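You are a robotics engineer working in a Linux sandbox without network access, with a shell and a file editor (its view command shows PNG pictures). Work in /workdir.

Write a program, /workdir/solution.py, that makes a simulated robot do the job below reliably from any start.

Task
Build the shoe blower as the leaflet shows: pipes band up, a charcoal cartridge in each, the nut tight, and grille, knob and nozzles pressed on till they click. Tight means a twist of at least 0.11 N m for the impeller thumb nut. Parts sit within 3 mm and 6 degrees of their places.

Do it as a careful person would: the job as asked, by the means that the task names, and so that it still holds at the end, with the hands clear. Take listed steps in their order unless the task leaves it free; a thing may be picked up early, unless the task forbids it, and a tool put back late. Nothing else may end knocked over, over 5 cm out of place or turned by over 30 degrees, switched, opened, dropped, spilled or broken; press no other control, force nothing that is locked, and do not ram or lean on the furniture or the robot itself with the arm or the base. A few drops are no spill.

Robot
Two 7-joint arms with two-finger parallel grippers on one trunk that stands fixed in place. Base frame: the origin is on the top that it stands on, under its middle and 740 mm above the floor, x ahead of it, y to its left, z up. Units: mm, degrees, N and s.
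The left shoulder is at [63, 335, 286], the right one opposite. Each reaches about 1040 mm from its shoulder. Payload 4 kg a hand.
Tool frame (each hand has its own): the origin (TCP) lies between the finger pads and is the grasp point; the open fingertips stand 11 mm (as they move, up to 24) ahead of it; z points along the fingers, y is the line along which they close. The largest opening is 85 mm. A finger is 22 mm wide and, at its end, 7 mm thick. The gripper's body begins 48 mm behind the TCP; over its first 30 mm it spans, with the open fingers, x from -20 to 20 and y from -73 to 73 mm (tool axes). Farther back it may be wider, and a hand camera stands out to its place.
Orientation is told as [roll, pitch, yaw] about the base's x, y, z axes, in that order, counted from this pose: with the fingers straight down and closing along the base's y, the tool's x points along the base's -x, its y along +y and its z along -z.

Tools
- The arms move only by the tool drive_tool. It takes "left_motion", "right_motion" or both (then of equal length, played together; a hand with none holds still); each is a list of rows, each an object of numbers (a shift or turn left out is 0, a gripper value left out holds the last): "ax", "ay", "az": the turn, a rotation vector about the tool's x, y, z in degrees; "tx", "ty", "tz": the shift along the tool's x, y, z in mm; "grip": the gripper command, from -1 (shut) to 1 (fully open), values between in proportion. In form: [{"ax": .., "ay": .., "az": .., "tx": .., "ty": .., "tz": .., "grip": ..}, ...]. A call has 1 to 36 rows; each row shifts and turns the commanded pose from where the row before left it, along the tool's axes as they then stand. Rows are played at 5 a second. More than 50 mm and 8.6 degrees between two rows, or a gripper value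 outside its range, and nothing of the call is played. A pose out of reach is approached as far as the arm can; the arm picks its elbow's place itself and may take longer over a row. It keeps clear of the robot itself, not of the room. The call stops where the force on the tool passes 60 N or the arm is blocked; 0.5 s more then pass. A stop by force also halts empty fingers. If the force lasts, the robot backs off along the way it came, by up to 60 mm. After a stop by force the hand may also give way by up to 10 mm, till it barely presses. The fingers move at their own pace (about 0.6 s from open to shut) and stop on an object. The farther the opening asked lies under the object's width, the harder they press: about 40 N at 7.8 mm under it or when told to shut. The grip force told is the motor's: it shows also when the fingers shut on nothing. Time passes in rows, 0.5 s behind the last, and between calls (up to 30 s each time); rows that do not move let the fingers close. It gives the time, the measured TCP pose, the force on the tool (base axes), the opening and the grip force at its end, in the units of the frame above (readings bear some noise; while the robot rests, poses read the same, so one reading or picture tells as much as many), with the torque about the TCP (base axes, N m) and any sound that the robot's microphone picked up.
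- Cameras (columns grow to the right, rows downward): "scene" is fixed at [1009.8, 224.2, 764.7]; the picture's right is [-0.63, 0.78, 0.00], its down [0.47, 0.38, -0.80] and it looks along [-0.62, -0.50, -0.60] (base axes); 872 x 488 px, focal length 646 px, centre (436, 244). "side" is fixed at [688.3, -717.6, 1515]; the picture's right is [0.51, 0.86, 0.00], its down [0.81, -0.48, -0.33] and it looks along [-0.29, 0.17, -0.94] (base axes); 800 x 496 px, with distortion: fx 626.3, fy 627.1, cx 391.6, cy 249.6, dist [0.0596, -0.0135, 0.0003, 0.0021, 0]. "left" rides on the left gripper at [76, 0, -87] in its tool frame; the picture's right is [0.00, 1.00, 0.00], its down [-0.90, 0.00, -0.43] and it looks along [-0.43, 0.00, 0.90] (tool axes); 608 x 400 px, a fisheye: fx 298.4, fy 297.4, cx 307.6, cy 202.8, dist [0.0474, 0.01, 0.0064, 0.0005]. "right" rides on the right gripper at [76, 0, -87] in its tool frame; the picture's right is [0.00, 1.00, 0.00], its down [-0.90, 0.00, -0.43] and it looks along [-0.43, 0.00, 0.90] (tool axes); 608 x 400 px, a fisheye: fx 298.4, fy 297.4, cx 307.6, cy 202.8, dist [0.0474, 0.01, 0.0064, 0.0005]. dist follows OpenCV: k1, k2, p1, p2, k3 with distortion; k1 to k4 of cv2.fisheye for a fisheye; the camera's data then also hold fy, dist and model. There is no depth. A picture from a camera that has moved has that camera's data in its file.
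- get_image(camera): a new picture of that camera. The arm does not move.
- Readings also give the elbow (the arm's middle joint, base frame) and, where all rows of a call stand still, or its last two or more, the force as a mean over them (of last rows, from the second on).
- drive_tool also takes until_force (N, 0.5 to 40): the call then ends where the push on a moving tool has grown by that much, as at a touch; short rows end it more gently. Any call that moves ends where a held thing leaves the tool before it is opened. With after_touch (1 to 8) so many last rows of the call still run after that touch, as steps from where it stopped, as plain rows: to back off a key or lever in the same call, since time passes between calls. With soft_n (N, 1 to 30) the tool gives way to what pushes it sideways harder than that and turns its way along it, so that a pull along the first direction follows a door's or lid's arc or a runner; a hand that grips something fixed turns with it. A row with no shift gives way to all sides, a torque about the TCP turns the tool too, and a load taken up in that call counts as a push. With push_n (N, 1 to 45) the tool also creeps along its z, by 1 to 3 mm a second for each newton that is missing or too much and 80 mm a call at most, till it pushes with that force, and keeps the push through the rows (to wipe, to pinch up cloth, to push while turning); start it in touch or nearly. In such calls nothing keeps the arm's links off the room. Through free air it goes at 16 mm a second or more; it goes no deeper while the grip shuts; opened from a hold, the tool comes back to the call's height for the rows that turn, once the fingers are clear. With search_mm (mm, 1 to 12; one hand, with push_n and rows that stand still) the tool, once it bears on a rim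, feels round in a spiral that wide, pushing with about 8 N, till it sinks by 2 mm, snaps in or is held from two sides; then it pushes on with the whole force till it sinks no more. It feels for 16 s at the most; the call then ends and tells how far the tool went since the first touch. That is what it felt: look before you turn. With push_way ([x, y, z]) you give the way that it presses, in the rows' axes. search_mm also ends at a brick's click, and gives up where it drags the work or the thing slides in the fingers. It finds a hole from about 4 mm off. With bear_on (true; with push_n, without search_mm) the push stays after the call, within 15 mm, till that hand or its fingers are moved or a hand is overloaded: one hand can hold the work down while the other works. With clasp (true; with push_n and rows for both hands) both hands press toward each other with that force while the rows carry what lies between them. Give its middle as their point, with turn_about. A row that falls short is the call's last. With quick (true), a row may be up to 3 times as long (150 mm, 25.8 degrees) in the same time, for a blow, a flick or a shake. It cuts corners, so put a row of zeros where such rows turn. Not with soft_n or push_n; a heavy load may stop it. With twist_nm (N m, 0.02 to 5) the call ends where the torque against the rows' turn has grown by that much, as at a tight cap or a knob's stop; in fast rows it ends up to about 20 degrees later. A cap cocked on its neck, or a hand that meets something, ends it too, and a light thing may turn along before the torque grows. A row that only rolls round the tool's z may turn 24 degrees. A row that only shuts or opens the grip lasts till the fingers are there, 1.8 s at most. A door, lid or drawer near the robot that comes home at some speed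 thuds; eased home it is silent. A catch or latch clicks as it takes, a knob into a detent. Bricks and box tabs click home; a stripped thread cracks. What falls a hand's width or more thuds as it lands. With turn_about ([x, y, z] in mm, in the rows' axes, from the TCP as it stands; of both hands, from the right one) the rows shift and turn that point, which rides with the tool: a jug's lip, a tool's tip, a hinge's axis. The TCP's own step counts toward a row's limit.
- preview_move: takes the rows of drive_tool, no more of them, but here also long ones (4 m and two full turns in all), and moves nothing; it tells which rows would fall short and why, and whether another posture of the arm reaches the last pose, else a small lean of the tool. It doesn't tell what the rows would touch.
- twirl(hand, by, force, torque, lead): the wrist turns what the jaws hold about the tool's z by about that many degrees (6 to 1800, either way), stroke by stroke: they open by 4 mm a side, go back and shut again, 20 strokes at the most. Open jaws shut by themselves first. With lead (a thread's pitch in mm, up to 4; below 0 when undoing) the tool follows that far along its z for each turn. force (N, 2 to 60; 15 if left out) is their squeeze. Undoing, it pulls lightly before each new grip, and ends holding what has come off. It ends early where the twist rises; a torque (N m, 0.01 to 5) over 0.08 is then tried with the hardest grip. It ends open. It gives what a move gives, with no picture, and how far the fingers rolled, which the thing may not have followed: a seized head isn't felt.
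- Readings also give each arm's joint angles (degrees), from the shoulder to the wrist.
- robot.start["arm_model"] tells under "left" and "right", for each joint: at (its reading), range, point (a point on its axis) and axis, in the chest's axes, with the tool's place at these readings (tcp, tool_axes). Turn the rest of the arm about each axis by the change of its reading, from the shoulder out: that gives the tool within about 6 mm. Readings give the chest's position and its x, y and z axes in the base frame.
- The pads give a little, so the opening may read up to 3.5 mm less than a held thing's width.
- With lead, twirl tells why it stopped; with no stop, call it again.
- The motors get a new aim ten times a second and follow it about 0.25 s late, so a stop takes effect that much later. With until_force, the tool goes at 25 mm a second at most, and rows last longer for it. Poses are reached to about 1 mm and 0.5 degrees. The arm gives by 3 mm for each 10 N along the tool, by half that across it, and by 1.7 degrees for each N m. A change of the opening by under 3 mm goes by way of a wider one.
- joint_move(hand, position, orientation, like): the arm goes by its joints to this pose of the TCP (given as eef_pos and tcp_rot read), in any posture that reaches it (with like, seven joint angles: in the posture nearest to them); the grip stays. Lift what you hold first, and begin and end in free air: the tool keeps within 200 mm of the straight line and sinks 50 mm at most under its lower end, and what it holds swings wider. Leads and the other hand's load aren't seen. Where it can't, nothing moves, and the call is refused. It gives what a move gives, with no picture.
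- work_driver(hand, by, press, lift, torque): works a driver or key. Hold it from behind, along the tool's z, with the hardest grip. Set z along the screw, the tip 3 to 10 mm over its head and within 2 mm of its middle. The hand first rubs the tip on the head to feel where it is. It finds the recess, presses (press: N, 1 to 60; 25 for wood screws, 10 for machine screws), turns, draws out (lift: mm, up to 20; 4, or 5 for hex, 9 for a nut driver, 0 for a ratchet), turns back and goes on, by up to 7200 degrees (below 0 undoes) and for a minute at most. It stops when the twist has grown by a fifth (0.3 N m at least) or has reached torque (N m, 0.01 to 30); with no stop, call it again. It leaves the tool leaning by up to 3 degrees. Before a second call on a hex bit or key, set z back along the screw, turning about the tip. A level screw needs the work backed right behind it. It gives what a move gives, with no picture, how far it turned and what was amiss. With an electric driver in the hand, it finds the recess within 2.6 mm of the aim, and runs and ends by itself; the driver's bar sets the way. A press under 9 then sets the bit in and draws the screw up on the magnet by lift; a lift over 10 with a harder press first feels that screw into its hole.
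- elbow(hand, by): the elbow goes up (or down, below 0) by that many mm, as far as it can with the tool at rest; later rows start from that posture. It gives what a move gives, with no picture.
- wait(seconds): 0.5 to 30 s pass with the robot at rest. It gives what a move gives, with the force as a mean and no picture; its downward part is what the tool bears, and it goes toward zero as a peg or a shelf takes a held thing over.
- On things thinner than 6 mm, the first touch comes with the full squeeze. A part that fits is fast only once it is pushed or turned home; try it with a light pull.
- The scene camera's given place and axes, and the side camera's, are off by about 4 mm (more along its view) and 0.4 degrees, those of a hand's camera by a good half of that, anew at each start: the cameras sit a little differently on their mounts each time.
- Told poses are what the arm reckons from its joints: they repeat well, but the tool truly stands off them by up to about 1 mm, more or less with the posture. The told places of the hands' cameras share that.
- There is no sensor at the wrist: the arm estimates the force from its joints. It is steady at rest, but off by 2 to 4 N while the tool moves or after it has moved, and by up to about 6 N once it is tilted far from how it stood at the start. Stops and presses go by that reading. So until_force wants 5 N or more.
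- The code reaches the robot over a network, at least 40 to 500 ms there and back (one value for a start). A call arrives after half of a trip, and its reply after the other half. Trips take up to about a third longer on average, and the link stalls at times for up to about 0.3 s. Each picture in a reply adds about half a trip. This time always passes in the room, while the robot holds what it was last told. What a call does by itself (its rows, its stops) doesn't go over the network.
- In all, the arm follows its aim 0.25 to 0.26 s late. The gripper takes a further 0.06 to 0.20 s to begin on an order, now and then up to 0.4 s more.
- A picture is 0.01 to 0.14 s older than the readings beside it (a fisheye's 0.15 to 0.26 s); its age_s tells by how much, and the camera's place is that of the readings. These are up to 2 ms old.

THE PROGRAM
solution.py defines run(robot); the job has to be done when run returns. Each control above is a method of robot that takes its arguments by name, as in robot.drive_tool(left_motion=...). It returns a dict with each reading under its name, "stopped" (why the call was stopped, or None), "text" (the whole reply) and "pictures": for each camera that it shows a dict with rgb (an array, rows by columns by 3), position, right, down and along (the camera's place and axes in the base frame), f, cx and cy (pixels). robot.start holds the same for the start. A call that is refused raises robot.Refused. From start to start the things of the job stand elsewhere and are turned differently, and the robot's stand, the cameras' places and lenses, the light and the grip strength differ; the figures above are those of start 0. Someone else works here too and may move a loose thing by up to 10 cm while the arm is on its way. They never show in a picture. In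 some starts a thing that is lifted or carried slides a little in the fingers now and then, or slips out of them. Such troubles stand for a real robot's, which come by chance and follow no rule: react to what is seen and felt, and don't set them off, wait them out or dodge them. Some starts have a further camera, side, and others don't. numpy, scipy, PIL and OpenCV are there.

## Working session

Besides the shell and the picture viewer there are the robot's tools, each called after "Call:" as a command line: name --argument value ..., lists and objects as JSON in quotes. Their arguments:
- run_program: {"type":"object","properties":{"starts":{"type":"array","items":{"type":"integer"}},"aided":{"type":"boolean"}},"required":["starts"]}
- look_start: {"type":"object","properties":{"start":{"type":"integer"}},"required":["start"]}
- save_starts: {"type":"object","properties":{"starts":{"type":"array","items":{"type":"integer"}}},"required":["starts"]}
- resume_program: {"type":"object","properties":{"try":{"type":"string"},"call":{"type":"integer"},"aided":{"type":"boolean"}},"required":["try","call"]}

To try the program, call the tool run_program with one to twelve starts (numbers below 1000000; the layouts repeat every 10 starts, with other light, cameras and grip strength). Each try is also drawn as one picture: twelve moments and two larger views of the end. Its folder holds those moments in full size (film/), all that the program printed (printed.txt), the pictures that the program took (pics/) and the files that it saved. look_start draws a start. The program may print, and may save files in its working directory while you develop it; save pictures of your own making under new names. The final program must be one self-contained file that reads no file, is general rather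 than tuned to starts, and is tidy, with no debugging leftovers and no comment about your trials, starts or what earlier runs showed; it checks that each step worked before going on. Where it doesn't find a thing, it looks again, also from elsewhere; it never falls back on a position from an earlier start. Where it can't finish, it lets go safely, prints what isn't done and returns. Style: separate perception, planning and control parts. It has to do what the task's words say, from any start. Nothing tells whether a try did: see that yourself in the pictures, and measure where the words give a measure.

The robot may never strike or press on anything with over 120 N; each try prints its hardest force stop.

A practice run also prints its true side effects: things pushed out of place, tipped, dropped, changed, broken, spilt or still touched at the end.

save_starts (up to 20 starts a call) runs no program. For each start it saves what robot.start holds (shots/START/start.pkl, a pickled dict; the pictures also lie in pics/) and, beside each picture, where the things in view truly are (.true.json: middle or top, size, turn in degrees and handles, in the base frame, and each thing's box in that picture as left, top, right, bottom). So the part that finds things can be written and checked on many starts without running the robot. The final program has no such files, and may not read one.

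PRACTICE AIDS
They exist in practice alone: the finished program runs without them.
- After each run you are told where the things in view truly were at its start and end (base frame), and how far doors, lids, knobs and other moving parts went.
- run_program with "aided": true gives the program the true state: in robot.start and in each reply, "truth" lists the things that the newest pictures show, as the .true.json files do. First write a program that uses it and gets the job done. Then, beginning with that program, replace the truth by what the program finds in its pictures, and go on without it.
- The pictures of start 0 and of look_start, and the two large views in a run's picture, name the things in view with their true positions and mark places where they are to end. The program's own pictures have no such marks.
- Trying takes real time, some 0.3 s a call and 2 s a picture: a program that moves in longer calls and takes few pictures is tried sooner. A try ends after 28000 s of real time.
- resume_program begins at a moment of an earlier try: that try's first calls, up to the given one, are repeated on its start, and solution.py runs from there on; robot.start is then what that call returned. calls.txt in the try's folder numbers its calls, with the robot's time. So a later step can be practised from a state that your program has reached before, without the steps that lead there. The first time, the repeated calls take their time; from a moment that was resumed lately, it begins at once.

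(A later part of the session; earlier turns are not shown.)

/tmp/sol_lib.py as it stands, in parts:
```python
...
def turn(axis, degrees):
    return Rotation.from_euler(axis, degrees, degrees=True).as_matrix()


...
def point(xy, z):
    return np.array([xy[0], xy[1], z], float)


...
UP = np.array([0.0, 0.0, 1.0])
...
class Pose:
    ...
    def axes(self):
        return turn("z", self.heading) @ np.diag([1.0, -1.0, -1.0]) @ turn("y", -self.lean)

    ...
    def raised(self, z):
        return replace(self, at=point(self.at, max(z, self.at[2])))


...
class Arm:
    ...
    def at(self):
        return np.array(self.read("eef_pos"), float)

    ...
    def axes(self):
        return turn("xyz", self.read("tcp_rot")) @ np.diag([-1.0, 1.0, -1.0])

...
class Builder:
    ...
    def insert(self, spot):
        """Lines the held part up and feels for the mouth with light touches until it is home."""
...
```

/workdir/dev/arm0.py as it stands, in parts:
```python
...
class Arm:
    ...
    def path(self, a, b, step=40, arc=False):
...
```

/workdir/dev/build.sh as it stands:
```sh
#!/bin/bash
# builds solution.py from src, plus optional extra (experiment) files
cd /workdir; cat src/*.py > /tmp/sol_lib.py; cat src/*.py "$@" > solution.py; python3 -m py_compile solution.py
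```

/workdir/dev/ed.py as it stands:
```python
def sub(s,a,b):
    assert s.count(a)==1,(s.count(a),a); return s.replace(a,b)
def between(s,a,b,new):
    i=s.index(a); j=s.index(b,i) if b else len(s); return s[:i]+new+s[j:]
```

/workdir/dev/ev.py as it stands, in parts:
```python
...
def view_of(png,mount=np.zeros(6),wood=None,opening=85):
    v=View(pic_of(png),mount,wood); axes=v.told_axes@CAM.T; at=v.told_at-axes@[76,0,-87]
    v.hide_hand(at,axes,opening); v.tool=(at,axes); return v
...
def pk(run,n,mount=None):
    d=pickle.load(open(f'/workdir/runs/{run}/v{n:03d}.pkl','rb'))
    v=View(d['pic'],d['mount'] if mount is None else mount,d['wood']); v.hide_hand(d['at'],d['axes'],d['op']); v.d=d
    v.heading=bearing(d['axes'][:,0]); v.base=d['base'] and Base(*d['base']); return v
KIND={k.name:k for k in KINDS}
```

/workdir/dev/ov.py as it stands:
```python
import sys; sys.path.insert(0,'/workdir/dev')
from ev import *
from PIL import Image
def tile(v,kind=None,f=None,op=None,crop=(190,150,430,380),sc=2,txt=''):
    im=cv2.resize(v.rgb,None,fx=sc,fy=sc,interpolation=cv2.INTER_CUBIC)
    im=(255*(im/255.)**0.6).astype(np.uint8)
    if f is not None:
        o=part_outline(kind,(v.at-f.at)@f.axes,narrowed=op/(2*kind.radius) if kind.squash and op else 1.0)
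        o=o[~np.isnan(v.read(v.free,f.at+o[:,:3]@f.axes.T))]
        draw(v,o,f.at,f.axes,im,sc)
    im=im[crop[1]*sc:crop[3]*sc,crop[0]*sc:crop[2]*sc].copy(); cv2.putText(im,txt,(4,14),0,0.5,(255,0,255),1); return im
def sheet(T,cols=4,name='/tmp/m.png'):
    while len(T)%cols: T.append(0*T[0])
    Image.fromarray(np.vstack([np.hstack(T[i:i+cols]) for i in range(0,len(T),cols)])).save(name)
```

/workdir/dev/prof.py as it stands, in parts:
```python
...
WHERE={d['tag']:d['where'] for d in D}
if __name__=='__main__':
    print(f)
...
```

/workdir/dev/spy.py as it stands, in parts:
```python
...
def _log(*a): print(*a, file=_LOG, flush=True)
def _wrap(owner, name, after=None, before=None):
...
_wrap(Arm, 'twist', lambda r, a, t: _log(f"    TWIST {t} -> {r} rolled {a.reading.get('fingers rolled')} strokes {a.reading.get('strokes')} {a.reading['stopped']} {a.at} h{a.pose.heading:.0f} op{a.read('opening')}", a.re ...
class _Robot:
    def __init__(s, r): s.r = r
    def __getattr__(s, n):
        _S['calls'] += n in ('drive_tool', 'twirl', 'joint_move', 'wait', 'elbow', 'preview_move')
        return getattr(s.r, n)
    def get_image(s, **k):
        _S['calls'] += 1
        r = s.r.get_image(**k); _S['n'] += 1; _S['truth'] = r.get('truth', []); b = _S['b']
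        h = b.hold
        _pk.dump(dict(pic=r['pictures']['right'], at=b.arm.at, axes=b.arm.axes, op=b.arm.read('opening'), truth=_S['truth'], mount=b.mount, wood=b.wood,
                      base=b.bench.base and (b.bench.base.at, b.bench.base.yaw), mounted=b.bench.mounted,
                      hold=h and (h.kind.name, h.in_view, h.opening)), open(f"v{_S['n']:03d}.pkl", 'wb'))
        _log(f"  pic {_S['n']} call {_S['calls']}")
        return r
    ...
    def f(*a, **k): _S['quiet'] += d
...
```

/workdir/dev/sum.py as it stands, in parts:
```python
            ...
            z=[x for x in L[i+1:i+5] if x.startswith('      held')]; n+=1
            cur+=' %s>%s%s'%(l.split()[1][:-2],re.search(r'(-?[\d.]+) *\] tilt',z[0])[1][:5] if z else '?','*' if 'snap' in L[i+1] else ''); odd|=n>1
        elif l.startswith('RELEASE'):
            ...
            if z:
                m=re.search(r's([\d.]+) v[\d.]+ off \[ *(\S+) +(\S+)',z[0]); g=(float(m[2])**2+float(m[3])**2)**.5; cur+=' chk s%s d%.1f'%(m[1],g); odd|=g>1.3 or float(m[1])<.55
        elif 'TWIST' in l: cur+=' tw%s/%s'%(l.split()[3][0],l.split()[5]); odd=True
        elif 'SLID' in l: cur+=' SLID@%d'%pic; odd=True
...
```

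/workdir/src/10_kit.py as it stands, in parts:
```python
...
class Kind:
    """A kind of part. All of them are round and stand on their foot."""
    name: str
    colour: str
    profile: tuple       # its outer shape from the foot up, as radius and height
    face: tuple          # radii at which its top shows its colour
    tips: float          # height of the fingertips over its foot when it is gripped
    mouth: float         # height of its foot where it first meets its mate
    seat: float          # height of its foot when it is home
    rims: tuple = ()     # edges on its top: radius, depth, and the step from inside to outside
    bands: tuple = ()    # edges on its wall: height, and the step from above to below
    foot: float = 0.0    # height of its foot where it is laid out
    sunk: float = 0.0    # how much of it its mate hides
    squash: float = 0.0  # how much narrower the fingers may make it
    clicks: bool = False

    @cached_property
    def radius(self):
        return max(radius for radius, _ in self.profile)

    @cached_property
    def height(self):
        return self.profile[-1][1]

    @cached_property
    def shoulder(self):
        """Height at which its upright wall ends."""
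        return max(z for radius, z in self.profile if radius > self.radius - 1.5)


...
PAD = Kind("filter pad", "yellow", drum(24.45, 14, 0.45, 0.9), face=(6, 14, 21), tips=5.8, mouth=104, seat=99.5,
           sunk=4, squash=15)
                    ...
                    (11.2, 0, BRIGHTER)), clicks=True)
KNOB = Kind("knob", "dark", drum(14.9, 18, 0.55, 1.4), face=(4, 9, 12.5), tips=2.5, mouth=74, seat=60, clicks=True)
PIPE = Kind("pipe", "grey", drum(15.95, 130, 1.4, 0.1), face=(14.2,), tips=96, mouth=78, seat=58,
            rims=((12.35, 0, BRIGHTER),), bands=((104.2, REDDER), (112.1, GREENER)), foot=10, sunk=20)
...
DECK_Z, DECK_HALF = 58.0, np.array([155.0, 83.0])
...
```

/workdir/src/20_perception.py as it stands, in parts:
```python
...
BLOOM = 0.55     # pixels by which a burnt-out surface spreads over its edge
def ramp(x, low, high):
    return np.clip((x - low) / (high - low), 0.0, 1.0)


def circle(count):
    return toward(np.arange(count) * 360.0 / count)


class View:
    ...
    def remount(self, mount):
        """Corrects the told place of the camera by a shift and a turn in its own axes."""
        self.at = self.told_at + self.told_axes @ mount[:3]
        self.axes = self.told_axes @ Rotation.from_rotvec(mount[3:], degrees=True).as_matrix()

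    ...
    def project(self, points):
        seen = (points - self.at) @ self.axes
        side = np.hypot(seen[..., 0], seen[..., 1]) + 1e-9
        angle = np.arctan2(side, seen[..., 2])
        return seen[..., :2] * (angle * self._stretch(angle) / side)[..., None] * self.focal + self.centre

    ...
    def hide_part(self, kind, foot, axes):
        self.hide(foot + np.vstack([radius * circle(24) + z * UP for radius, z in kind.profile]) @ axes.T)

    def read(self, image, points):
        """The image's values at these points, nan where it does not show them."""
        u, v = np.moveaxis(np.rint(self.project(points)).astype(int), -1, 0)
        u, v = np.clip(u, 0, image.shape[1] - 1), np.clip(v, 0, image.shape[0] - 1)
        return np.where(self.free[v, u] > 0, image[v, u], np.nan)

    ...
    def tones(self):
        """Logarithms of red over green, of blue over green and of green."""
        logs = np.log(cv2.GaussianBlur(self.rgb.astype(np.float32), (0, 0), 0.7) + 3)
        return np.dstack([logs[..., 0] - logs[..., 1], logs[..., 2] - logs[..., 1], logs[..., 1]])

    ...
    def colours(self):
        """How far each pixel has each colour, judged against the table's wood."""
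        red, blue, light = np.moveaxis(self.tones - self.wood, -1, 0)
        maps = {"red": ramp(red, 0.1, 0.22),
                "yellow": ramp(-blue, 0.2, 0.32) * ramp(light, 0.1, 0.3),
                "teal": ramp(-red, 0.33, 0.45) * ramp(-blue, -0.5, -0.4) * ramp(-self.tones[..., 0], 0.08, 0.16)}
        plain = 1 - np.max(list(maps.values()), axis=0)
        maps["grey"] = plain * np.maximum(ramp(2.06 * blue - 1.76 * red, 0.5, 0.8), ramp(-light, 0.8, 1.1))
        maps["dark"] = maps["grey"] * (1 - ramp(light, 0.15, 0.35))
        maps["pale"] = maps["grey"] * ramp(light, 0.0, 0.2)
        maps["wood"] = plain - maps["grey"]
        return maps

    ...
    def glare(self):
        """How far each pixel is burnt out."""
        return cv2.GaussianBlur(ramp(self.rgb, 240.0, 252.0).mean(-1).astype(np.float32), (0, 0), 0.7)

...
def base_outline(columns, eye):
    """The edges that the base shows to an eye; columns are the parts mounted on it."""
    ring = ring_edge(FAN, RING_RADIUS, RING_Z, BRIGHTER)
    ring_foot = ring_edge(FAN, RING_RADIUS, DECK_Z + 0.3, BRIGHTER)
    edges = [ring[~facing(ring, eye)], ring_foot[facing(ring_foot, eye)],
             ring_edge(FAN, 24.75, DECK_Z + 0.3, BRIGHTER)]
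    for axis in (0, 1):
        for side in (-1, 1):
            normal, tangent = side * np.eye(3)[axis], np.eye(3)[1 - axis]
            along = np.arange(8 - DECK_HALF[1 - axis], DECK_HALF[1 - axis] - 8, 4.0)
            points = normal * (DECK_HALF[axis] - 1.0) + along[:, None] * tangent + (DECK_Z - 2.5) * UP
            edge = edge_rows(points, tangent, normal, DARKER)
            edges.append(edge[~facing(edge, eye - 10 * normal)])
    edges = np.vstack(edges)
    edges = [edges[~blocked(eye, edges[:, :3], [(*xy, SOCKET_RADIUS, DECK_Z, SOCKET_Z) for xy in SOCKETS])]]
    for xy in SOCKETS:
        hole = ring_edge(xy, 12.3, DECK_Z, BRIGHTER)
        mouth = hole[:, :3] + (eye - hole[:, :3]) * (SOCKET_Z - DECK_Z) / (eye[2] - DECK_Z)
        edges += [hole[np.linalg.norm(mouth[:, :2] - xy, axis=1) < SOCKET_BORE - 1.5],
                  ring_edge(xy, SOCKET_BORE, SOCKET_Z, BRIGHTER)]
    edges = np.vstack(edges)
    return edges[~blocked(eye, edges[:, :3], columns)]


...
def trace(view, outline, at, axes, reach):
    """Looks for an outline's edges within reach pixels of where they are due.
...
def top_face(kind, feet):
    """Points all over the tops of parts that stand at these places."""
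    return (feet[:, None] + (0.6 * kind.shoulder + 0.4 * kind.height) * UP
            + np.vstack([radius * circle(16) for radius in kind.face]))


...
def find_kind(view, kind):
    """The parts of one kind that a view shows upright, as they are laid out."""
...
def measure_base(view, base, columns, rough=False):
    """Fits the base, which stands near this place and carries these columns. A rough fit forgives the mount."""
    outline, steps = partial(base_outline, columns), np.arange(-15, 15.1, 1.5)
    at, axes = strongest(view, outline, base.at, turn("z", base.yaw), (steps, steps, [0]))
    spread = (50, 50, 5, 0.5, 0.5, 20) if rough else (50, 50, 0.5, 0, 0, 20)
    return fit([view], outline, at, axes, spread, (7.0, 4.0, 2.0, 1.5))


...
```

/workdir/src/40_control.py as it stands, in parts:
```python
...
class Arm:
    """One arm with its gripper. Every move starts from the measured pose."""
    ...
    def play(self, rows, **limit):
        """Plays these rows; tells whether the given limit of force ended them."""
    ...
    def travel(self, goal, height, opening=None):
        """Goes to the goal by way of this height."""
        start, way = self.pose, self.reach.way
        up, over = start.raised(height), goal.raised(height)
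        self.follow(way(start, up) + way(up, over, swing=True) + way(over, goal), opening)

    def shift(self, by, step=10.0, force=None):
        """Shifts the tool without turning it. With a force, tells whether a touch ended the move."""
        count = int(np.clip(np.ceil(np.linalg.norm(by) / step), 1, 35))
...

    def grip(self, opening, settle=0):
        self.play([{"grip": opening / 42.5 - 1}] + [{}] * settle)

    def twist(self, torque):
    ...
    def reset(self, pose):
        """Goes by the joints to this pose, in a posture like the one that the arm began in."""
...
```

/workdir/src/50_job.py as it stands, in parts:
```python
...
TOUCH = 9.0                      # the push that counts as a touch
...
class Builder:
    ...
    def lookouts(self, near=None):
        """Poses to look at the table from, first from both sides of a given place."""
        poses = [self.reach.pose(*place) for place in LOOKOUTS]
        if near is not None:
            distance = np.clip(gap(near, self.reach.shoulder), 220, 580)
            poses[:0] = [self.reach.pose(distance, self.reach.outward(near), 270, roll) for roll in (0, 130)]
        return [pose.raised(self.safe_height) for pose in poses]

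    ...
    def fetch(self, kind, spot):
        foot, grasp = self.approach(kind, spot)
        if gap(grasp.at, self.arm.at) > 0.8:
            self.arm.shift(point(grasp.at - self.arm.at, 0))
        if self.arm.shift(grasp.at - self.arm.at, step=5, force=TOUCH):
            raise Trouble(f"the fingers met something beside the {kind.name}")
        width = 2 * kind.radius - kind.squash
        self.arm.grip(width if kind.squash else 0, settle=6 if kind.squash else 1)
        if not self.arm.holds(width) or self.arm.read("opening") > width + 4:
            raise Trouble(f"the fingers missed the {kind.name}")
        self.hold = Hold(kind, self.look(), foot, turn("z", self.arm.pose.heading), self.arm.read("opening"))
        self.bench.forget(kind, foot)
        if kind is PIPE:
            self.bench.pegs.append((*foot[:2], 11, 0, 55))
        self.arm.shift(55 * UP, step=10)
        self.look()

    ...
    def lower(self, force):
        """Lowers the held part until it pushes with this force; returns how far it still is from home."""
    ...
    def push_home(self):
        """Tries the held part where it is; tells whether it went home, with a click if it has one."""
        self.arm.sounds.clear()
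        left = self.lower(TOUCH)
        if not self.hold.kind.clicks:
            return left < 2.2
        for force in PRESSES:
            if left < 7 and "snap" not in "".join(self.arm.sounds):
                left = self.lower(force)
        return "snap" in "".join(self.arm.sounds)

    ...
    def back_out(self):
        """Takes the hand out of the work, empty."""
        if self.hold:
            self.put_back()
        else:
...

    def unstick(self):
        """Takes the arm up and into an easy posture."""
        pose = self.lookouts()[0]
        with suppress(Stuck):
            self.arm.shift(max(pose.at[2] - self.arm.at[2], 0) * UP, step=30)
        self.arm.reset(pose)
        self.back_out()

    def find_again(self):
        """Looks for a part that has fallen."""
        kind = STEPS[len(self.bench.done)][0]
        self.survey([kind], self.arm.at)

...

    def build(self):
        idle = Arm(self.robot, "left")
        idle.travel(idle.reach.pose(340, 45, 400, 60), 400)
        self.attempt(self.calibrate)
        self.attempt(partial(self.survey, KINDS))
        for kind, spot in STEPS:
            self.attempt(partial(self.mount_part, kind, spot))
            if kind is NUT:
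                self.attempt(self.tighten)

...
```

```bash
cd /workdir; cat > dev/ovb.py <<'E'
import sys; sys.path.insert(0,'/workdir/dev')
from ov import *
def held_view(run,n):
    v=pk(run,n); d=v.d
    if d['hold']:
        k,iv,op=d['hold']; v.hide_part(KIND[k],v.at+v.axes@iv[0],v.axes@iv[1])
    return v
def base_tile(run,n,sc=2):
    v=held_view(run,n); f=measure_base(v,v.base,v.d['mounted'])
    o=base_outline(v.d['mounted'],(v.at-f.at)@f.axes); o=o[~np.isnan(v.read(v.free,f.at+o[:,:3]@f.axes.T))]
    s,px,ac,_=trace(v,o,f.at,f.axes,1.5); e=((v.project(f.at+s[:,:3]@f.axes.T)-px)*ac).sum(1)
    im=cv2.resize(v.rgb,None,fx=sc,fy=sc,interpolation=cv2.INTER_CUBIC)
    P=v.project(f.at+o[:,:3]@f.axes.T)
    for p in P: cv2.circle(im,tuple(int((q+.5)*sc) for q in p),1,(255,0,255),-1)
    for p,k in zip(v.project(f.at+s[:,:3]@f.axes.T),e):
        if abs(k)<.7: cv2.circle(im,tuple(int((q+.5)*sc) for q in p),1,(0,200,0),-1)
    c=np.clip(((P.min(0)+P.max(0))/2*sc).astype(int),(380,260),(608*sc-380,400*sc-260))
    im=im[c[1]-260:c[1]+260,c[0]-380:c[0]+380].copy(); cv2.putText(im,f'{run} {n} s{f.support:.2f}',(4,14),0,.5,(255,0,255),1); return im
if __name__=='__main__':
    sheet([base_tile('015_start'+a.split(':')[0] if '_' not in a else a.split(':')[0],int(a.split(':')[1])) for a in sys.argv[1:]],2)
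E
python3 dev/ovb.py 29:109 25:98 12:119 24:143
```

```text
(no output)
```

View /tmp/m.png

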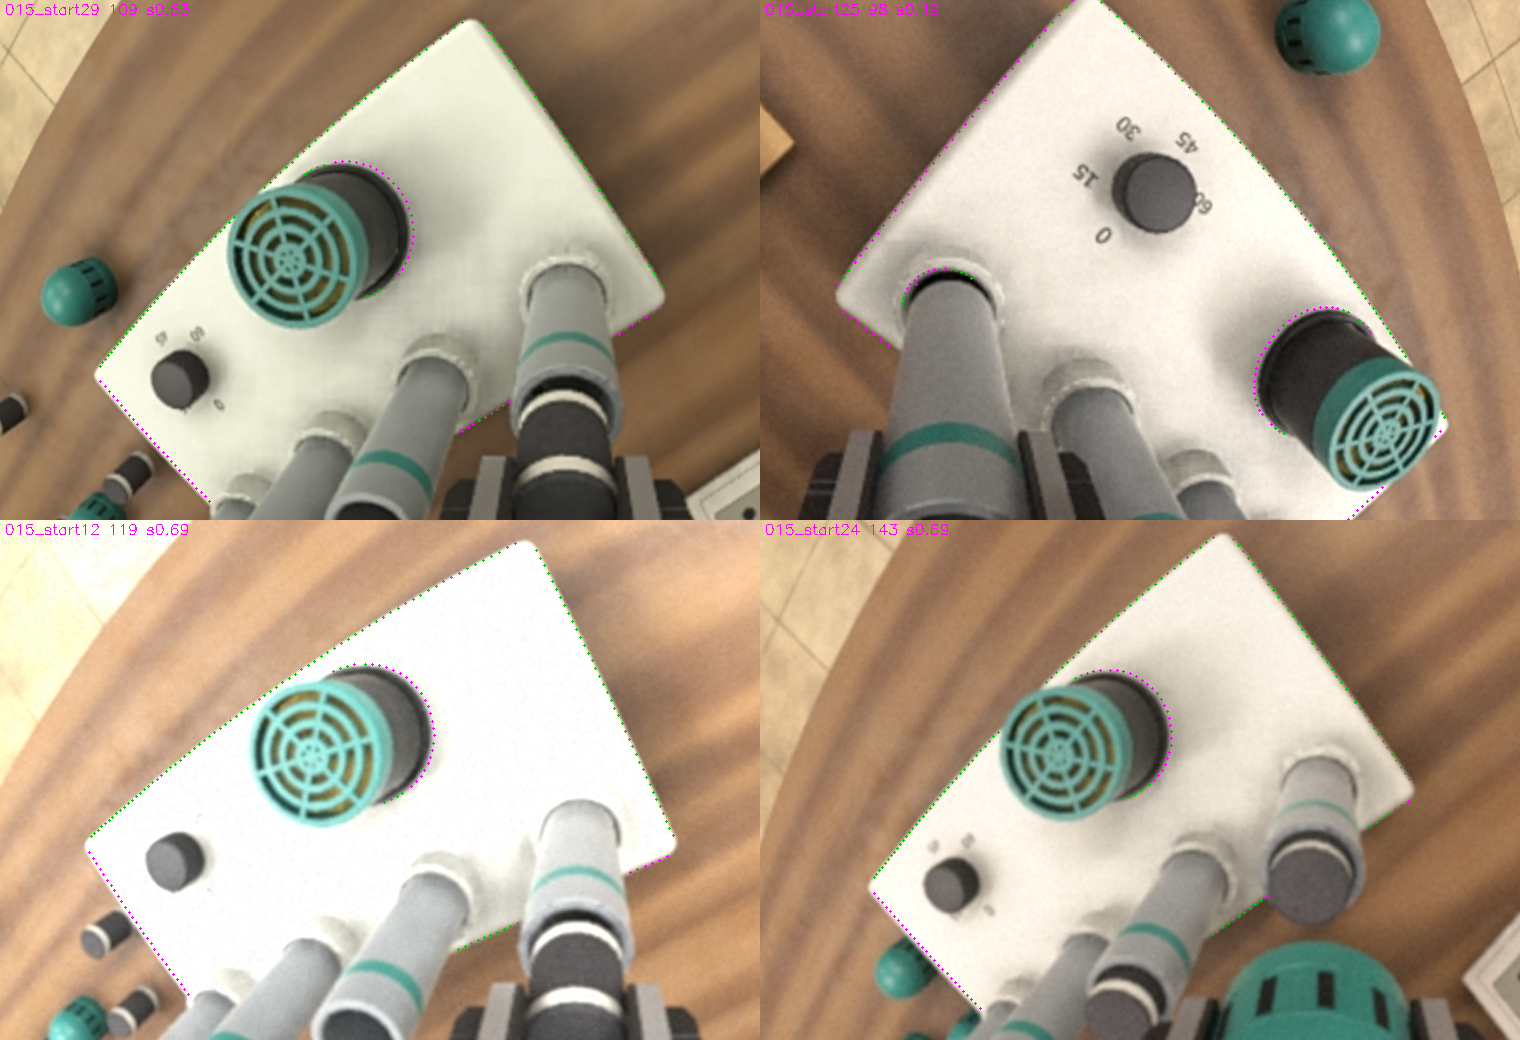

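```bash
cd /workdir; cat > /tmp/a.py <<'E'
import sys; sys.path.insert(0,'/workdir/dev')
from ovb import *
import re
R=[]
print([t for t in pk('015_start2',2).d['truth'] if 'base' in t['name']])
for run in ('015_start2','015_start24','015_start25','015_start26','015_start28','015_start29'):
    v0=pk(run,6); base,mount=v0.base,v0.d['mount']
    for n in range(1,27):
        v=held_view(run,n); v.remount(mount); A=turn('z',base.yaw); eye=(v.at-base.at)@A
        for axis in (0,1):
            for side in (-1,1):
                nrm=side*np.eye(3)[axis]; tan=np.eye(3)[1-axis]; al=np.arange(20-DECK_HALF[1-axis],DECK_HALF[1-axis]-20,3.)
                offs=np.arange(-6,16,.25)
                P=nrm*DECK_HALF[axis]+al[:,None,None]*tan+offs[None,:,None]*nrm+56*UP
                W=base.at+P@A.T; ok=~np.isnan(v.read(v.free,W)).any(1)
                if axis==1 and side==1: ok&=np.abs(al[:,None]-np.array([-117,-39,39,117])).min(1)>25
                if ok.sum()<5: continue
                px=v.project(W[ok]).astype(np.float32); b=cv2.remap(v.tones[...,1].copy(),px,None,cv2.INTER_LINEAR); g=cv2.remap(v.rgb.astype(np.float32).mean(-1),px,None,cv2.INTER_CUBIC)
                prof=np.median(g,0); d=np.convolve(-np.gradient(prof),[.25,.5,.25],'same'); k=d[2:-2].argmax()+2
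                slope=(eye@nrm-DECK_HALF[axis])/(eye[2]-56)
                if d[k]>1.5 and slope<.2: R.append((slope,offs[k],axis))
R=np.array(R)
for lo,hi in zip([-2,-1.2,-.8,-.5,-.3,-.2,-.15,-.1,-.07,-.04,0,.04,.08,.12],[-1.2,-.8,-.5,-.3,-.2,-.15,-.1,-.07,-.04,0,.04,.08,.12,.2]):
    for ax in (0,1):
        m=(R[:,0]>=lo)&(R[:,0]<hi)&(R[:,2]==ax)
        if m.any(): print('slope %.2f'%R[m,0].mean(),'axis',ax,'n',m.sum(),'off',np.percentile(R[m,1],[15,50,85]),'model %.2f'%(-1+.5*R[m,0].mean()))
E
python3 /tmp/a.py
```

```text
[{'name': 'blower base', 'centre': [318.0, -355.0, 45.0], 'size': [310.0, 167.0, 90.0], 'yaw': 81.0, 'tilt': 0, 'foot_top_z': [0.0, 90.0]}]
slope -1.46 axis 0 n 44 off [-1.  -0.5  0. ] model -1.73
slope -1.37 axis 1 n 5 off [-1.6  -1.25  1.15] model -1.68
slope -0.96 axis 0 n 40 off [-1.75 -1.25 -0.5 ] model -1.48
slope -0.99 axis 1 n 20 off [-2.75 -2.12 -1.75] model -1.50
slope -0.61 axis 0 n 53 off [-1.25 -1.   -0.75] model -1.30
slope -0.60 axis 1 n 28 off [-2.24 -1.5  -1.01] model -1.30
slope -0.44 axis 0 n 33 off [-1.25 -1.   -0.75] model -1.22
slope -0.43 axis 1 n 10 off [-3.08 -1.62 -1.  ] model -1.21
slope -0.28 axis 0 n 9 off [-1.2  -0.5   0.45] model -1.14
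slope -0.24 axis 1 n 3 off [-2.2  -1.5  -0.98] model -1.12
slope -0.17 axis 1 n 9 off [-1.25 -1.   -1.  ] model -1.08
slope -0.12 axis 1 n 16 off [-1.   -1.   -0.75] model -1.06
slope -0.08 axis 1 n 2 off [-1.18 -1.   -0.82] model -1.04
slope -0.05 axis 1 n 2 off [-1.52 -1.   -0.48] model -1.02
slope -0.01 axis 1 n 2 off [-1.38 -0.5   0.37] model -1.01
slope 0.02 axis 1 n 3 off [-0.85 -0.5  -0.33] model -0.99
slope 0.07 axis 1 n 10 off [-1.16 -0.88 -0.5 ] model -0.97
slope 0.10 axis 1 n 2 off [-1.68 -1.5  -1.32] model -0.95
slope 0.18 axis 1 n 33 off [-1.25 -0.75 -0.5 ] model -0.91
```

```bash
cd /workdir; sed -i 's/edges.append(edge\[~facing(edge, eye - 10 \* normal)\])/edges.append(edge[~facing(edge, eye)])/' src/20_perception.py; dev/build.sh dev/spy.py; cat > dev/t_base2.py <<'E'
import sys; sys.path.insert(0,'/workdir/dev')
from ovb import *
import re
S=[]
for run in sorted(glob.glob('/workdir/runs/'+sys.argv[1])):
    L=open(run+'/log.txt').read().split('\n'); run=run.split('/')[-1]; n=0; todo=[]
    for l in L:
        if l.startswith('  pic'): n=int(l.split()[1])
        m=re.match(r' +base .* s([\d.]+) v([\d.]+)',l)
        if m and n>6 and float(m[1])<0.85: todo.append(n)
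    for n in todo:
        v=held_view(run,n); a=measure_base(v,v.base,v.d['mounted']); S.append(a.support)
        if a.support<.75: print(run,n,'z%.0f v%.2f s%.2f'%(v.at[2],a.seen,a.support),a.at-v.base.at)
print(len(S),np.percentile(S,[0,5,25,50,75]))
E
python3 dev/t_base2.py '015_*'; grep note runs/015_start12/log.txt | head -12 | cut -c12-330
```

```text
015_start12 118 z335 v1.00 s0.71 [ 0.58 -0.4  -0.09]
015_start12 119 z335 v1.00 s0.69 [ 0.41 -0.04 -0.06]
015_start12 120 z335 v1.00 s0.70 [ 0.23 -0.23  0.07]
015_start12 154 z322 v1.00 s0.69 [-0.01  0.09 -0.07]
015_start12 155 z322 v1.00 s0.69 [ 0.23 -0.31 -0.02]
015_start2 75 z285 v0.67 s0.73 [-0.35 -0.17 -0.15]
015_start25 141 z339 v1.00 s0.72 [0.41 0.19 0.08]
86 [0.69 0.71 0.81 0.84 0.95]
noz(353,-24)1.0 noz(355,64)1.0 imp(476,-447)1.0 kno(265,-705)0.9 noz(246,-16)0.9 car(487,8)0.8 nut(468,-636)0.8 car(416,-6)0.8 car(328,-98)0.8 car(382,-140)0.7 cow(354,-572)0.5 fil(396,-692)0.3 | lacks ['gri1', 'pip4', 'noz1']
cow(352,-575)1.5 gri(243,-568)1.0 nut(468,-635)1.8 kno(266,-706)1.9 imp(476,-447)1.5 | lacks ['fil1', 'pip4', 'noz1']
pip(158,0)1.0 pip(115,-123)1.0 pip(93,-184)1.0 noz(354,64)2.0 noz(353,-26)2.0 noz(245,-17)1.9 noz(243,-87)1.0 car(487,9)1.7 car(381,-140)1.5 car(327,-99)1.6 car(415,-5)1.4 imp(475,-446)1.9 pip(137,-61)0.4 | lacks ['fil1']
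pip(159,0)2.0 pip(137,-61)1.4 pip(115,-122)2.0 pip(93,-184)2.0 noz(246,-18)2.0 noz(242,-86)2.0 car(381,-139)2.0 car(328,-98)2.0 imp(475,-445)2.0 kno(-121,260)0.1 | lacks ['fil1', 'kno-1']
noz(354,65)2.0 noz(242,-86)2.0 car(486,10)2.0 car(330,-97)2.0 car(416,-5)2.0 car(383,-139)2.0 | lacks ['fil1', 'kno-1']
nut(468,-635)2.0 imp(475,-446)2.0 cow(354,-574)2.0 gri(242,-567)1.6 | lacks ['fil1', 'kno-1']
gri(244,-568)2.0 kno(266,-705)1.6 cow(353,-575)2.0 imp(476,-446)2.0 car(330,-96)2.0 car(383,-141)2.0 car(267,-700)-1.6 kno(112,-112)-1.7 kno(97,-191)-1.8 kno(90,-175)-1.6 | lacks ['fil1', 'kno-1']
noz(354,64)2.0 noz(353,-25)2.0 noz(245,-18)2.0 noz(243,-86)2.0 pip(158,0)2.0 car(328,-98)2.0 car(487,9)2.0 car(415,-4)2.0 car(382,-140)2.0 pip(115,-123)2.0 pip(137,-61)2.0 pip(94,-184)2.0 | lacks ['fil1', 'kno-1']
noz(354,65)2.0 noz(352,-25)2.0 noz(245,-18)2.0 noz(242,-87)2.0 car(329,-96)2.0 car(415,-5)2.0 car(487,9)2.0 kno(107,-130)-1.7 | lacks ['fil1', 'kno-1']
gri(244,-568)1.5 kno(266,-705)2.0 nut(469,-635)2.0 noz(248,-576)-1.5 cow(353,-575)2.0 | lacks ['fil1', 'kno-1']
imp(474,-447)2.0 | lacks ['fil1', 'kno-1']
imp(476,-447)2.0 nut(469,-636)2.0 | lacks ['fil1', 'kno-1']
```

```bash
cd /workdir; sed -i 's/edges.append(edge\[~facing(edge, eye)\])/edges.append(edge[~facing(edge, eye + 12 * normal)])/' src/20_perception.py; dev/build.sh dev/spy.py; python3 dev/t_base2.py '015_*'; cat > /tmp/a.py <<'E'
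import sys; sys.path.insert(0,'/workdir/dev')
from ovb import *
T=[]
for run,ns in (('015_start12',range(6,17)),('014_start12',(1,6,11,16,21,26)),('015_start29',(6,7)),('015_start25',(6,7)),('015_start26',(6,7)),('015_start2',(6,7)),('014_start10',(6,))):
    for n in ns:
        v=pk(run,n)
        for t in v.d['truth']:
            if t['name']=='filter pad':
                P=top_face(PAD,point(t['centre'],0)[None])[0]; x=np.array([v.read(v.tones[...,k]-v.wood[k],P) for k in range(3)]); rgb=[v.read(v.rgb[...,k],P) for k in range(3)]
                if np.isnan(x).mean()<.3: print(run,n,np.nanmedian(x,1),np.nanmedian(rgb,1),v.wood,'yellow %.2f'%np.nanmean(v.read(v.colours['yellow'],P)), [round(p.score,2) for p in find_kind(v,PAD)])
for n in (6,7,9,12): T.append(pk('015_start12',n).rgb)
sheet(T,2)
E
python3 /tmp/a.py
```

```text
86 [0.76 0.8  0.83 0.92 0.96]
015_start12 6 [-0.26 -0.27  0.56] [255. 255. 142.] [ 0.26 -0.3   4.99] yellow 0.60 [np.float32(0.31)]
015_start12 7 [-0.26 -0.21  0.56] [255. 255. 151.] [ 0.26 -0.3   4.99] yellow 0.14 []
015_start12 11 [-0.26 -0.12  0.56] [255.  255.  167.5] [ 0.26 -0.3   4.99] yellow 0.00 []
015_start12 15 [-0.26 -0.15  0.56] [255. 255. 162.] [ 0.26 -0.3   4.99] yellow 0.01 []Traceback (most recent call last):
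  File "/tmp/a.py", line 9, in <module>
    P=top_face(PAD,point(t['centre'],0)[None])[0]; x=np.array([v.read(v.tones[...,k]-v.wood[k],P) for k in range(3)]); rgb=[v.read(v.rgb[...,k],P) for k in range(3)]
                                                                                     ~~~~~~^^^
TypeError: 'NoneType' object is not subscriptable
```

View /tmp/m.png

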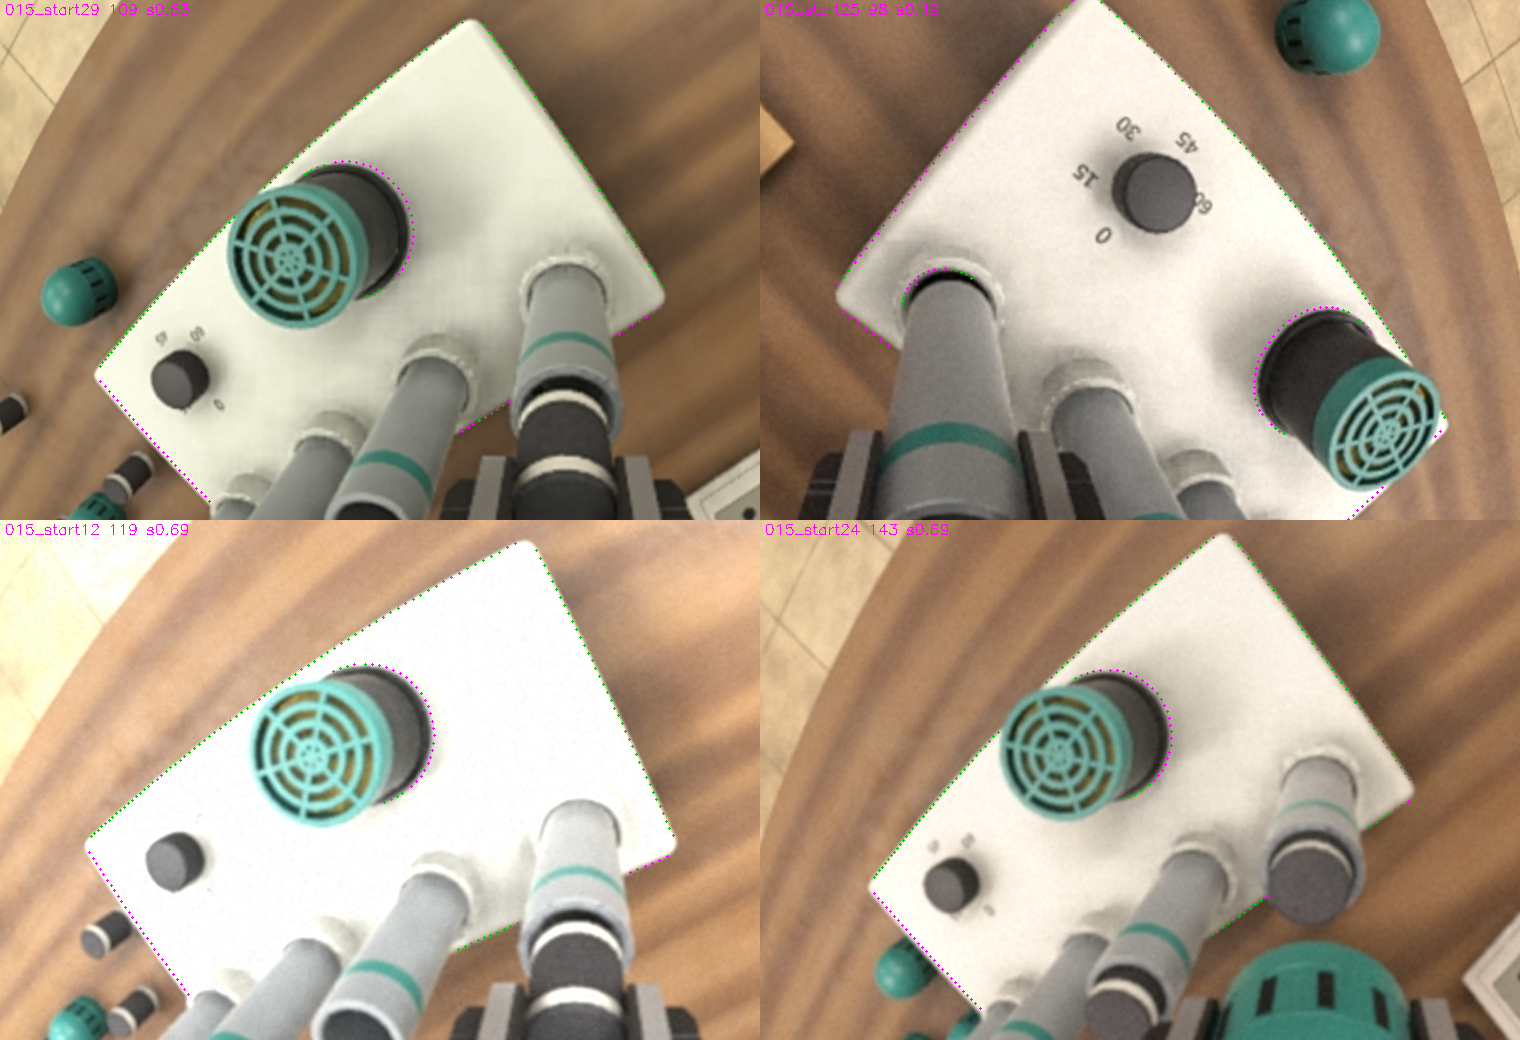

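Call:
save_starts --starts '[30,31,32,33,34,35,36,37,38,39,40,41,42,43,44,45,46,47,48,49]'

```text
shots/30: start.pkl, pics/000_scene.true.json, pics/000_right.true.json, pics/000_left.true.json, pics/000_side.true.json
shots/31: start.pkl, pics/000_scene.true.json, pics/000_right.true.json, pics/000_left.true.json, pics/000_side.true.json
shots/32: start.pkl, pics/000_scene.true.json, pics/000_right.true.json, pics/000_left.true.json, pics/000_side.true.json
shots/33: start.pkl, pics/000_scene.true.json, pics/000_right.true.json, pics/000_left.true.json, pics/000_side.true.json
shots/34: start.pkl, pics/000_scene.true.json, pics/000_right.true.json, pics/000_left.true.json, pics/000_side.true.json
shots/35: start.pkl, pics/000_scene.true.json, pics/000_right.true.json, pics/000_left.true.json, pics/000_side.true.json
shots/36: start.pkl, pics/000_scene.true.json, pics/000_right.true.json, pics/000_left.true.json, pics/000_side.true.json
shots/37: start.pkl, pics/000_scene.true.json, pics/000_right.true.json, pics/000_left.true.json, pics/000_side.true.json
shots/38: start.pkl, pics/000_scene.true.json, pics/000_right.true.json, pics/000_left.true.json, pics/000_side.true.json
shots/39: start.pkl, pics/000_scene.true.json, pics/000_right.true.json, pics/000_left.true.json, pics/000_side.true.json
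shots/40: start.pkl, pics/000_scene.true.json, pics/000_right.true.json, pics/000_left.true.json, pics/000_side.true.json
shots/41: start.pkl, pics/000_scene.true.json, pics/000_right.true.json, pics/000_left.true.json, pics/000_side.true.json
shots/42: start.pkl, pics/000_scene.true.json, pics/000_right.true.json, pics/000_left.true.json, pics/000_side.true.json
shots/43: start.pkl, pics/000_scene.true.json, pics/000_right.true.json, pics/000_left.true.json, pics/000_side.true.json
shots/44: start.pkl, pics/000_scene.true.json, pics/000_right.true.json, pics/000_left.true.json, pics/000_side.true.json
shots/45: start.pkl, pics/000_scene.true.json, pics/000_right.true.json, pics/000_left.true.json, pics/000_side.true.json
shots/46: start.pkl, pics/000_scene.true.json, pics/000_right.true.json, pics/000_left.true.json, pics/000_side.true.json
shots/47: start.pkl, pics/000_scene.true.json, pics/000_right.true.json, pics/000_left.true.json, pics/000_side.true.json
shots/48: start.pkl, pics/000_scene.true.json, pics/000_right.true.json, pics/000_left.true.json, pics/000_side.true.json
shots/49: start.pkl, pics/000_scene.true.json, pics/000_right.true.json, pics/000_left.true.json, pics/000_side.true.json
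```

Call:
save_starts --starts '[50,51,52,53,54,55,56,57,58,59,60,61,62,63,64,65,66,67,68,69]'

```text
shots/50: start.pkl, pics/000_scene.true.json, pics/000_right.true.json, pics/000_left.true.json, pics/000_side.true.json
shots/51: start.pkl, pics/000_scene.true.json, pics/000_right.true.json, pics/000_left.true.json, pics/000_side.true.json
shots/52: start.pkl, pics/000_scene.true.json, pics/000_right.true.json, pics/000_left.true.json, pics/000_side.true.json
shots/53: start.pkl, pics/000_scene.true.json, pics/000_right.true.json, pics/000_left.true.json, pics/000_side.true.json
shots/54: start.pkl, pics/000_scene.true.json, pics/000_right.true.json, pics/000_left.true.json, pics/000_side.true.json
shots/55: start.pkl, pics/000_scene.true.json, pics/000_right.true.json, pics/000_left.true.json, pics/000_side.true.json
shots/56: start.pkl, pics/000_scene.true.json, pics/000_right.true.json, pics/000_left.true.json, pics/000_side.true.json
shots/57: start.pkl, pics/000_scene.true.json, pics/000_right.true.json, pics/000_left.true.json, pics/000_side.true.json
shots/58: start.pkl, pics/000_scene.true.json, pics/000_right.true.json, pics/000_left.true.json, pics/000_side.true.json
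shots/59: start.pkl, pics/000_scene.true.json, pics/000_right.true.json, pics/000_left.true.json, pics/000_side.true.json
shots/60: start.pkl, pics/000_scene.true.json, pics/000_right.true.json, pics/000_left.true.json, pics/000_side.true.json
shots/61: start.pkl, pics/000_scene.true.json, pics/000_right.true.json, pics/000_left.true.json, pics/000_side.true.json
shots/62: start.pkl, pics/000_scene.true.json, pics/000_right.true.json, pics/000_left.true.json, pics/000_side.true.json
shots/63: start.pkl, pics/000_scene.true.json, pics/000_right.true.json, pics/000_left.true.json, pics/000_side.true.json
shots/64: start.pkl, pics/000_scene.true.json, pics/000_right.true.json, pics/000_left.true.json, pics/000_side.true.json
shots/65: start.pkl, pics/000_scene.true.json, pics/000_right.true.json, pics/000_left.true.json, pics/000_side.true.json
shots/66: start.pkl, pics/000_scene.true.json, pics/000_right.true.json, pics/000_left.true.json, pics/000_side.true.json
shots/67: start.pkl, pics/000_scene.true.json, pics/000_right.true.json, pics/000_left.true.json, pics/000_side.true.json
shots/68: start.pkl, pics/000_scene.true.json, pics/000_right.true.json, pics/000_left.true.json, pics/000_side.true.json
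shots/69: start.pkl, pics/000_scene.true.json, pics/000_right.true.json, pics/000_left.true.json, pics/000_side.true.json
```

```bash
cd /workdir
cat > /tmp/a.py <<'E'
import sys; sys.path.insert(0,'/workdir/dev')
from ov import *
rows=[]
for s in list(range(20))+list(range(30,70)):
    f=glob.glob(f'/workdir/shots/{s}/pics/*right.png')[0]; v=view_of(f)
    grid=np.stack(np.meshgrid(np.arange(100,480,5.),np.arange(-800,-300,5.),0.),-1).reshape(-1,3)
    t=np.column_stack([v.read(v.tones[...,k],grid) for k in range(3)]); b=t[t[:,0]-t[:,1]>.2]; w=np.median(b,0)
    g=v.rgb.astype(np.float32).mean(-1); noise=np.median(np.abs(g-cv2.GaussianBlur(g,(0,0),1))[20:150])
    rows.append((s,*w,v.glare.mean(),noise))
R=np.array(rows)
for name,k in (('red',1),('blue',2),('light',3),('glare',4),('noise',5)):
    o=np.argsort(R[:,k]); print(name,*['%d:%.2f'%(R[i,0],R[i,k]) for i in o[:5]],'... %.2f ...'%np.median(R[:,k]),*['%d:%.2f'%(R[i,0],R[i,k]) for i in o[-5:]])
d=R[:,1]-R[:,2]; o=np.argsort(d); print('brown',*['%d:%.2f'%(R[i,0],d[i]) for i in np.r_[o[:5],o[-5:]]])
E
python3 /tmp/a.py
```

```text
red 2:0.19 11:0.19 8:0.20 43:0.20 10:0.20 ... 0.25 ... 40:0.29 64:0.30 31:0.30 4:0.31 5:0.31
blue 40:-0.36 64:-0.36 1:-0.35 37:-0.34 46:-0.33 ... -0.28 ... 12:-0.21 43:-0.21 10:-0.20 8:-0.20 2:-0.19
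light 5:4.48 36:4.49 66:4.51 65:4.55 17:4.61 ... 4.76 ... 30:4.99 9:5.02 19:5.04 61:5.09 12:5.14
glare 3:0.00 5:0.00 15:0.00 10:0.00 36:0.00 ... 0.00 ... 7:0.11 9:0.12 61:0.19 19:0.23 12:0.27
noise 10:0.44 65:0.46 62:0.47 48:0.47 44:0.48 ... 0.88 ... 15:1.37 43:1.40 57:1.48 66:1.55 47:1.70
brown 2:0.38 8:0.39 10:0.40 43:0.41 11:0.41 31:0.63 1:0.63 5:0.64 40:0.65 64:0.66
```

```bash
cd /workdir; cat > /tmp/p.py <<'E'
import sys; sys.path.insert(0,'/workdir/dev')
from ed import *
f='/workdir/src/20_perception.py'; s=open(f).read()
s=sub(s,'''"yellow": ramp(-blue, 0.2, 0.32) * ramp(light, 0.1, 0.3),''','''"yellow": ramp(0.3 * ramp(self.rgb[..., 1], 245.0, 252.0) - blue, 0.2, 0.32) * ramp(light, 0.1, 0.3),''')
open(f,'w').write(s)
f='/workdir/src/10_kit.py'; s=open(f).read()
s=sub(s,'''    clicks: bool = False
''','''    clicks: bool = False
    touch: float = 9.0   # the push with which it is tried on its mate
''')
s=sub(s,'''tips=2.5, mouth=74, seat=60, clicks=True)''','''tips=2.5, mouth=74, seat=60,
            clicks=True, touch=13.0)''')
open(f,'w').write(s)
f='/workdir/src/40_control.py'; s=open(f).read()
s=sub(s,'''    def grip(self, opening, settle=0):
        self.play([{"grip": opening / 42.5 - 1}] + [{}] * settle)
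''','''    def grip(self, opening):
        self.play([{"grip": opening / 42.5 - 1}])

    def clasp(self, opening):
        """Closes the fingers toward this opening and waits until they stand still."""
        with suppress(Dropped):
            self.grip(opening)
        for _ in range(5):
            before, self.reading = self.read("opening"), self.robot.wait(seconds=0.8)
            if abs(before - self.read("opening")) < 0.6:
                break
''')
open(f,'w').write(s)
f='/workdir/src/50_job.py'; s=open(f).read()
s=sub(s,'self.arm.grip(width if kind.squash else 0, settle=6 if kind.squash else 1)','self.arm.clasp(width if kind.squash else 0)')
s=sub(s,'left = self.lower(TOUCH)','left = self.lower(self.hold.kind.touch)')
s=sub(s,'''        return [pose.raised(self.safe_height) for pose in poses]''','''        return list(filter(self.reach.allows, (pose.raised(self.safe_height) for pose in poses)))''')
s=between(s,'    def unstick(self):','    def find_again','''    def unstick(self):
        """Takes the arm up and into an easy posture."""
        pose = self.lookouts()[0]
        with suppress(Stuck):
            if not self.hold:
                self.back_out()
            self.arm.shift(max(pose.at[2] - self.arm.at[2], 0) * UP, step=30)
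        self.arm.reset(pose)

''')
s=sub(s,'''    def build(self):
        idle = Arm(self.robot, "left")
        idle.travel(idle.reach.pose(340, 45, 400, 60), 400)
''','''    def park_left_arm(self):
        idle = Arm(self.robot, "left")
        aside = idle.reach.pose(340, 45, 400, 60)
        try:
            idle.travel(aside, 0)
        except Stuck:
            idle.reset(aside)

    def build(self):
        self.park_left_arm()
''')
open(f,'w').write(s)
f='/workdir/dev/spy.py'; s=open(f).read()
s=sub(s,'''class _Robot:''','''_wrap(Arm, 'clasp', lambda r, a, o: _log(f"    clasped op{a.read('opening')}/{a.read('grasp_force')}"))
class _Robot:''')
open(f,'w').write(s)
f='/workdir/dev/sum.py'; s=open(f).read()
s=sub(s,"odd|=n>1","odd|=n>(3 if cur[:4]=='nozz' else 1)")
s=sub(s,"odd|=g>1.3 or float(m[1])<.55","odd|=g>2 or float(m[1])<.53")
s=sub(s,"l.split()[5]); odd=True","l.split()[5]); odd|=cur.count(' tw')>3")
open(f,'w').write(s)
E
python3 /tmp/p.py; dev/build.sh dev/spy.py; cat > /tmp/a.py <<'E'
import sys; sys.path.insert(0,'/workdir/dev')
from ovb import *
for n in range(6,17): v=pk('015_start12',n); print(n,[(p.at[:2].round(),round(float(p.score),2)) for p in find_kind(v,PAD)],end='; ')
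E
python3 /tmp/a.py
```

```text
6 [(array([ 396., -692.]), 1.0)]; 7 [(array([ 396., -691.]), 1.0)]; 8 []; 9 []; 10 []; 11 [(array([ 394., -692.]), 1.0)]; 12 []; 13 []; 14 []; 15 [(array([ 397., -691.]), 0.95)]; 16 []; 
```

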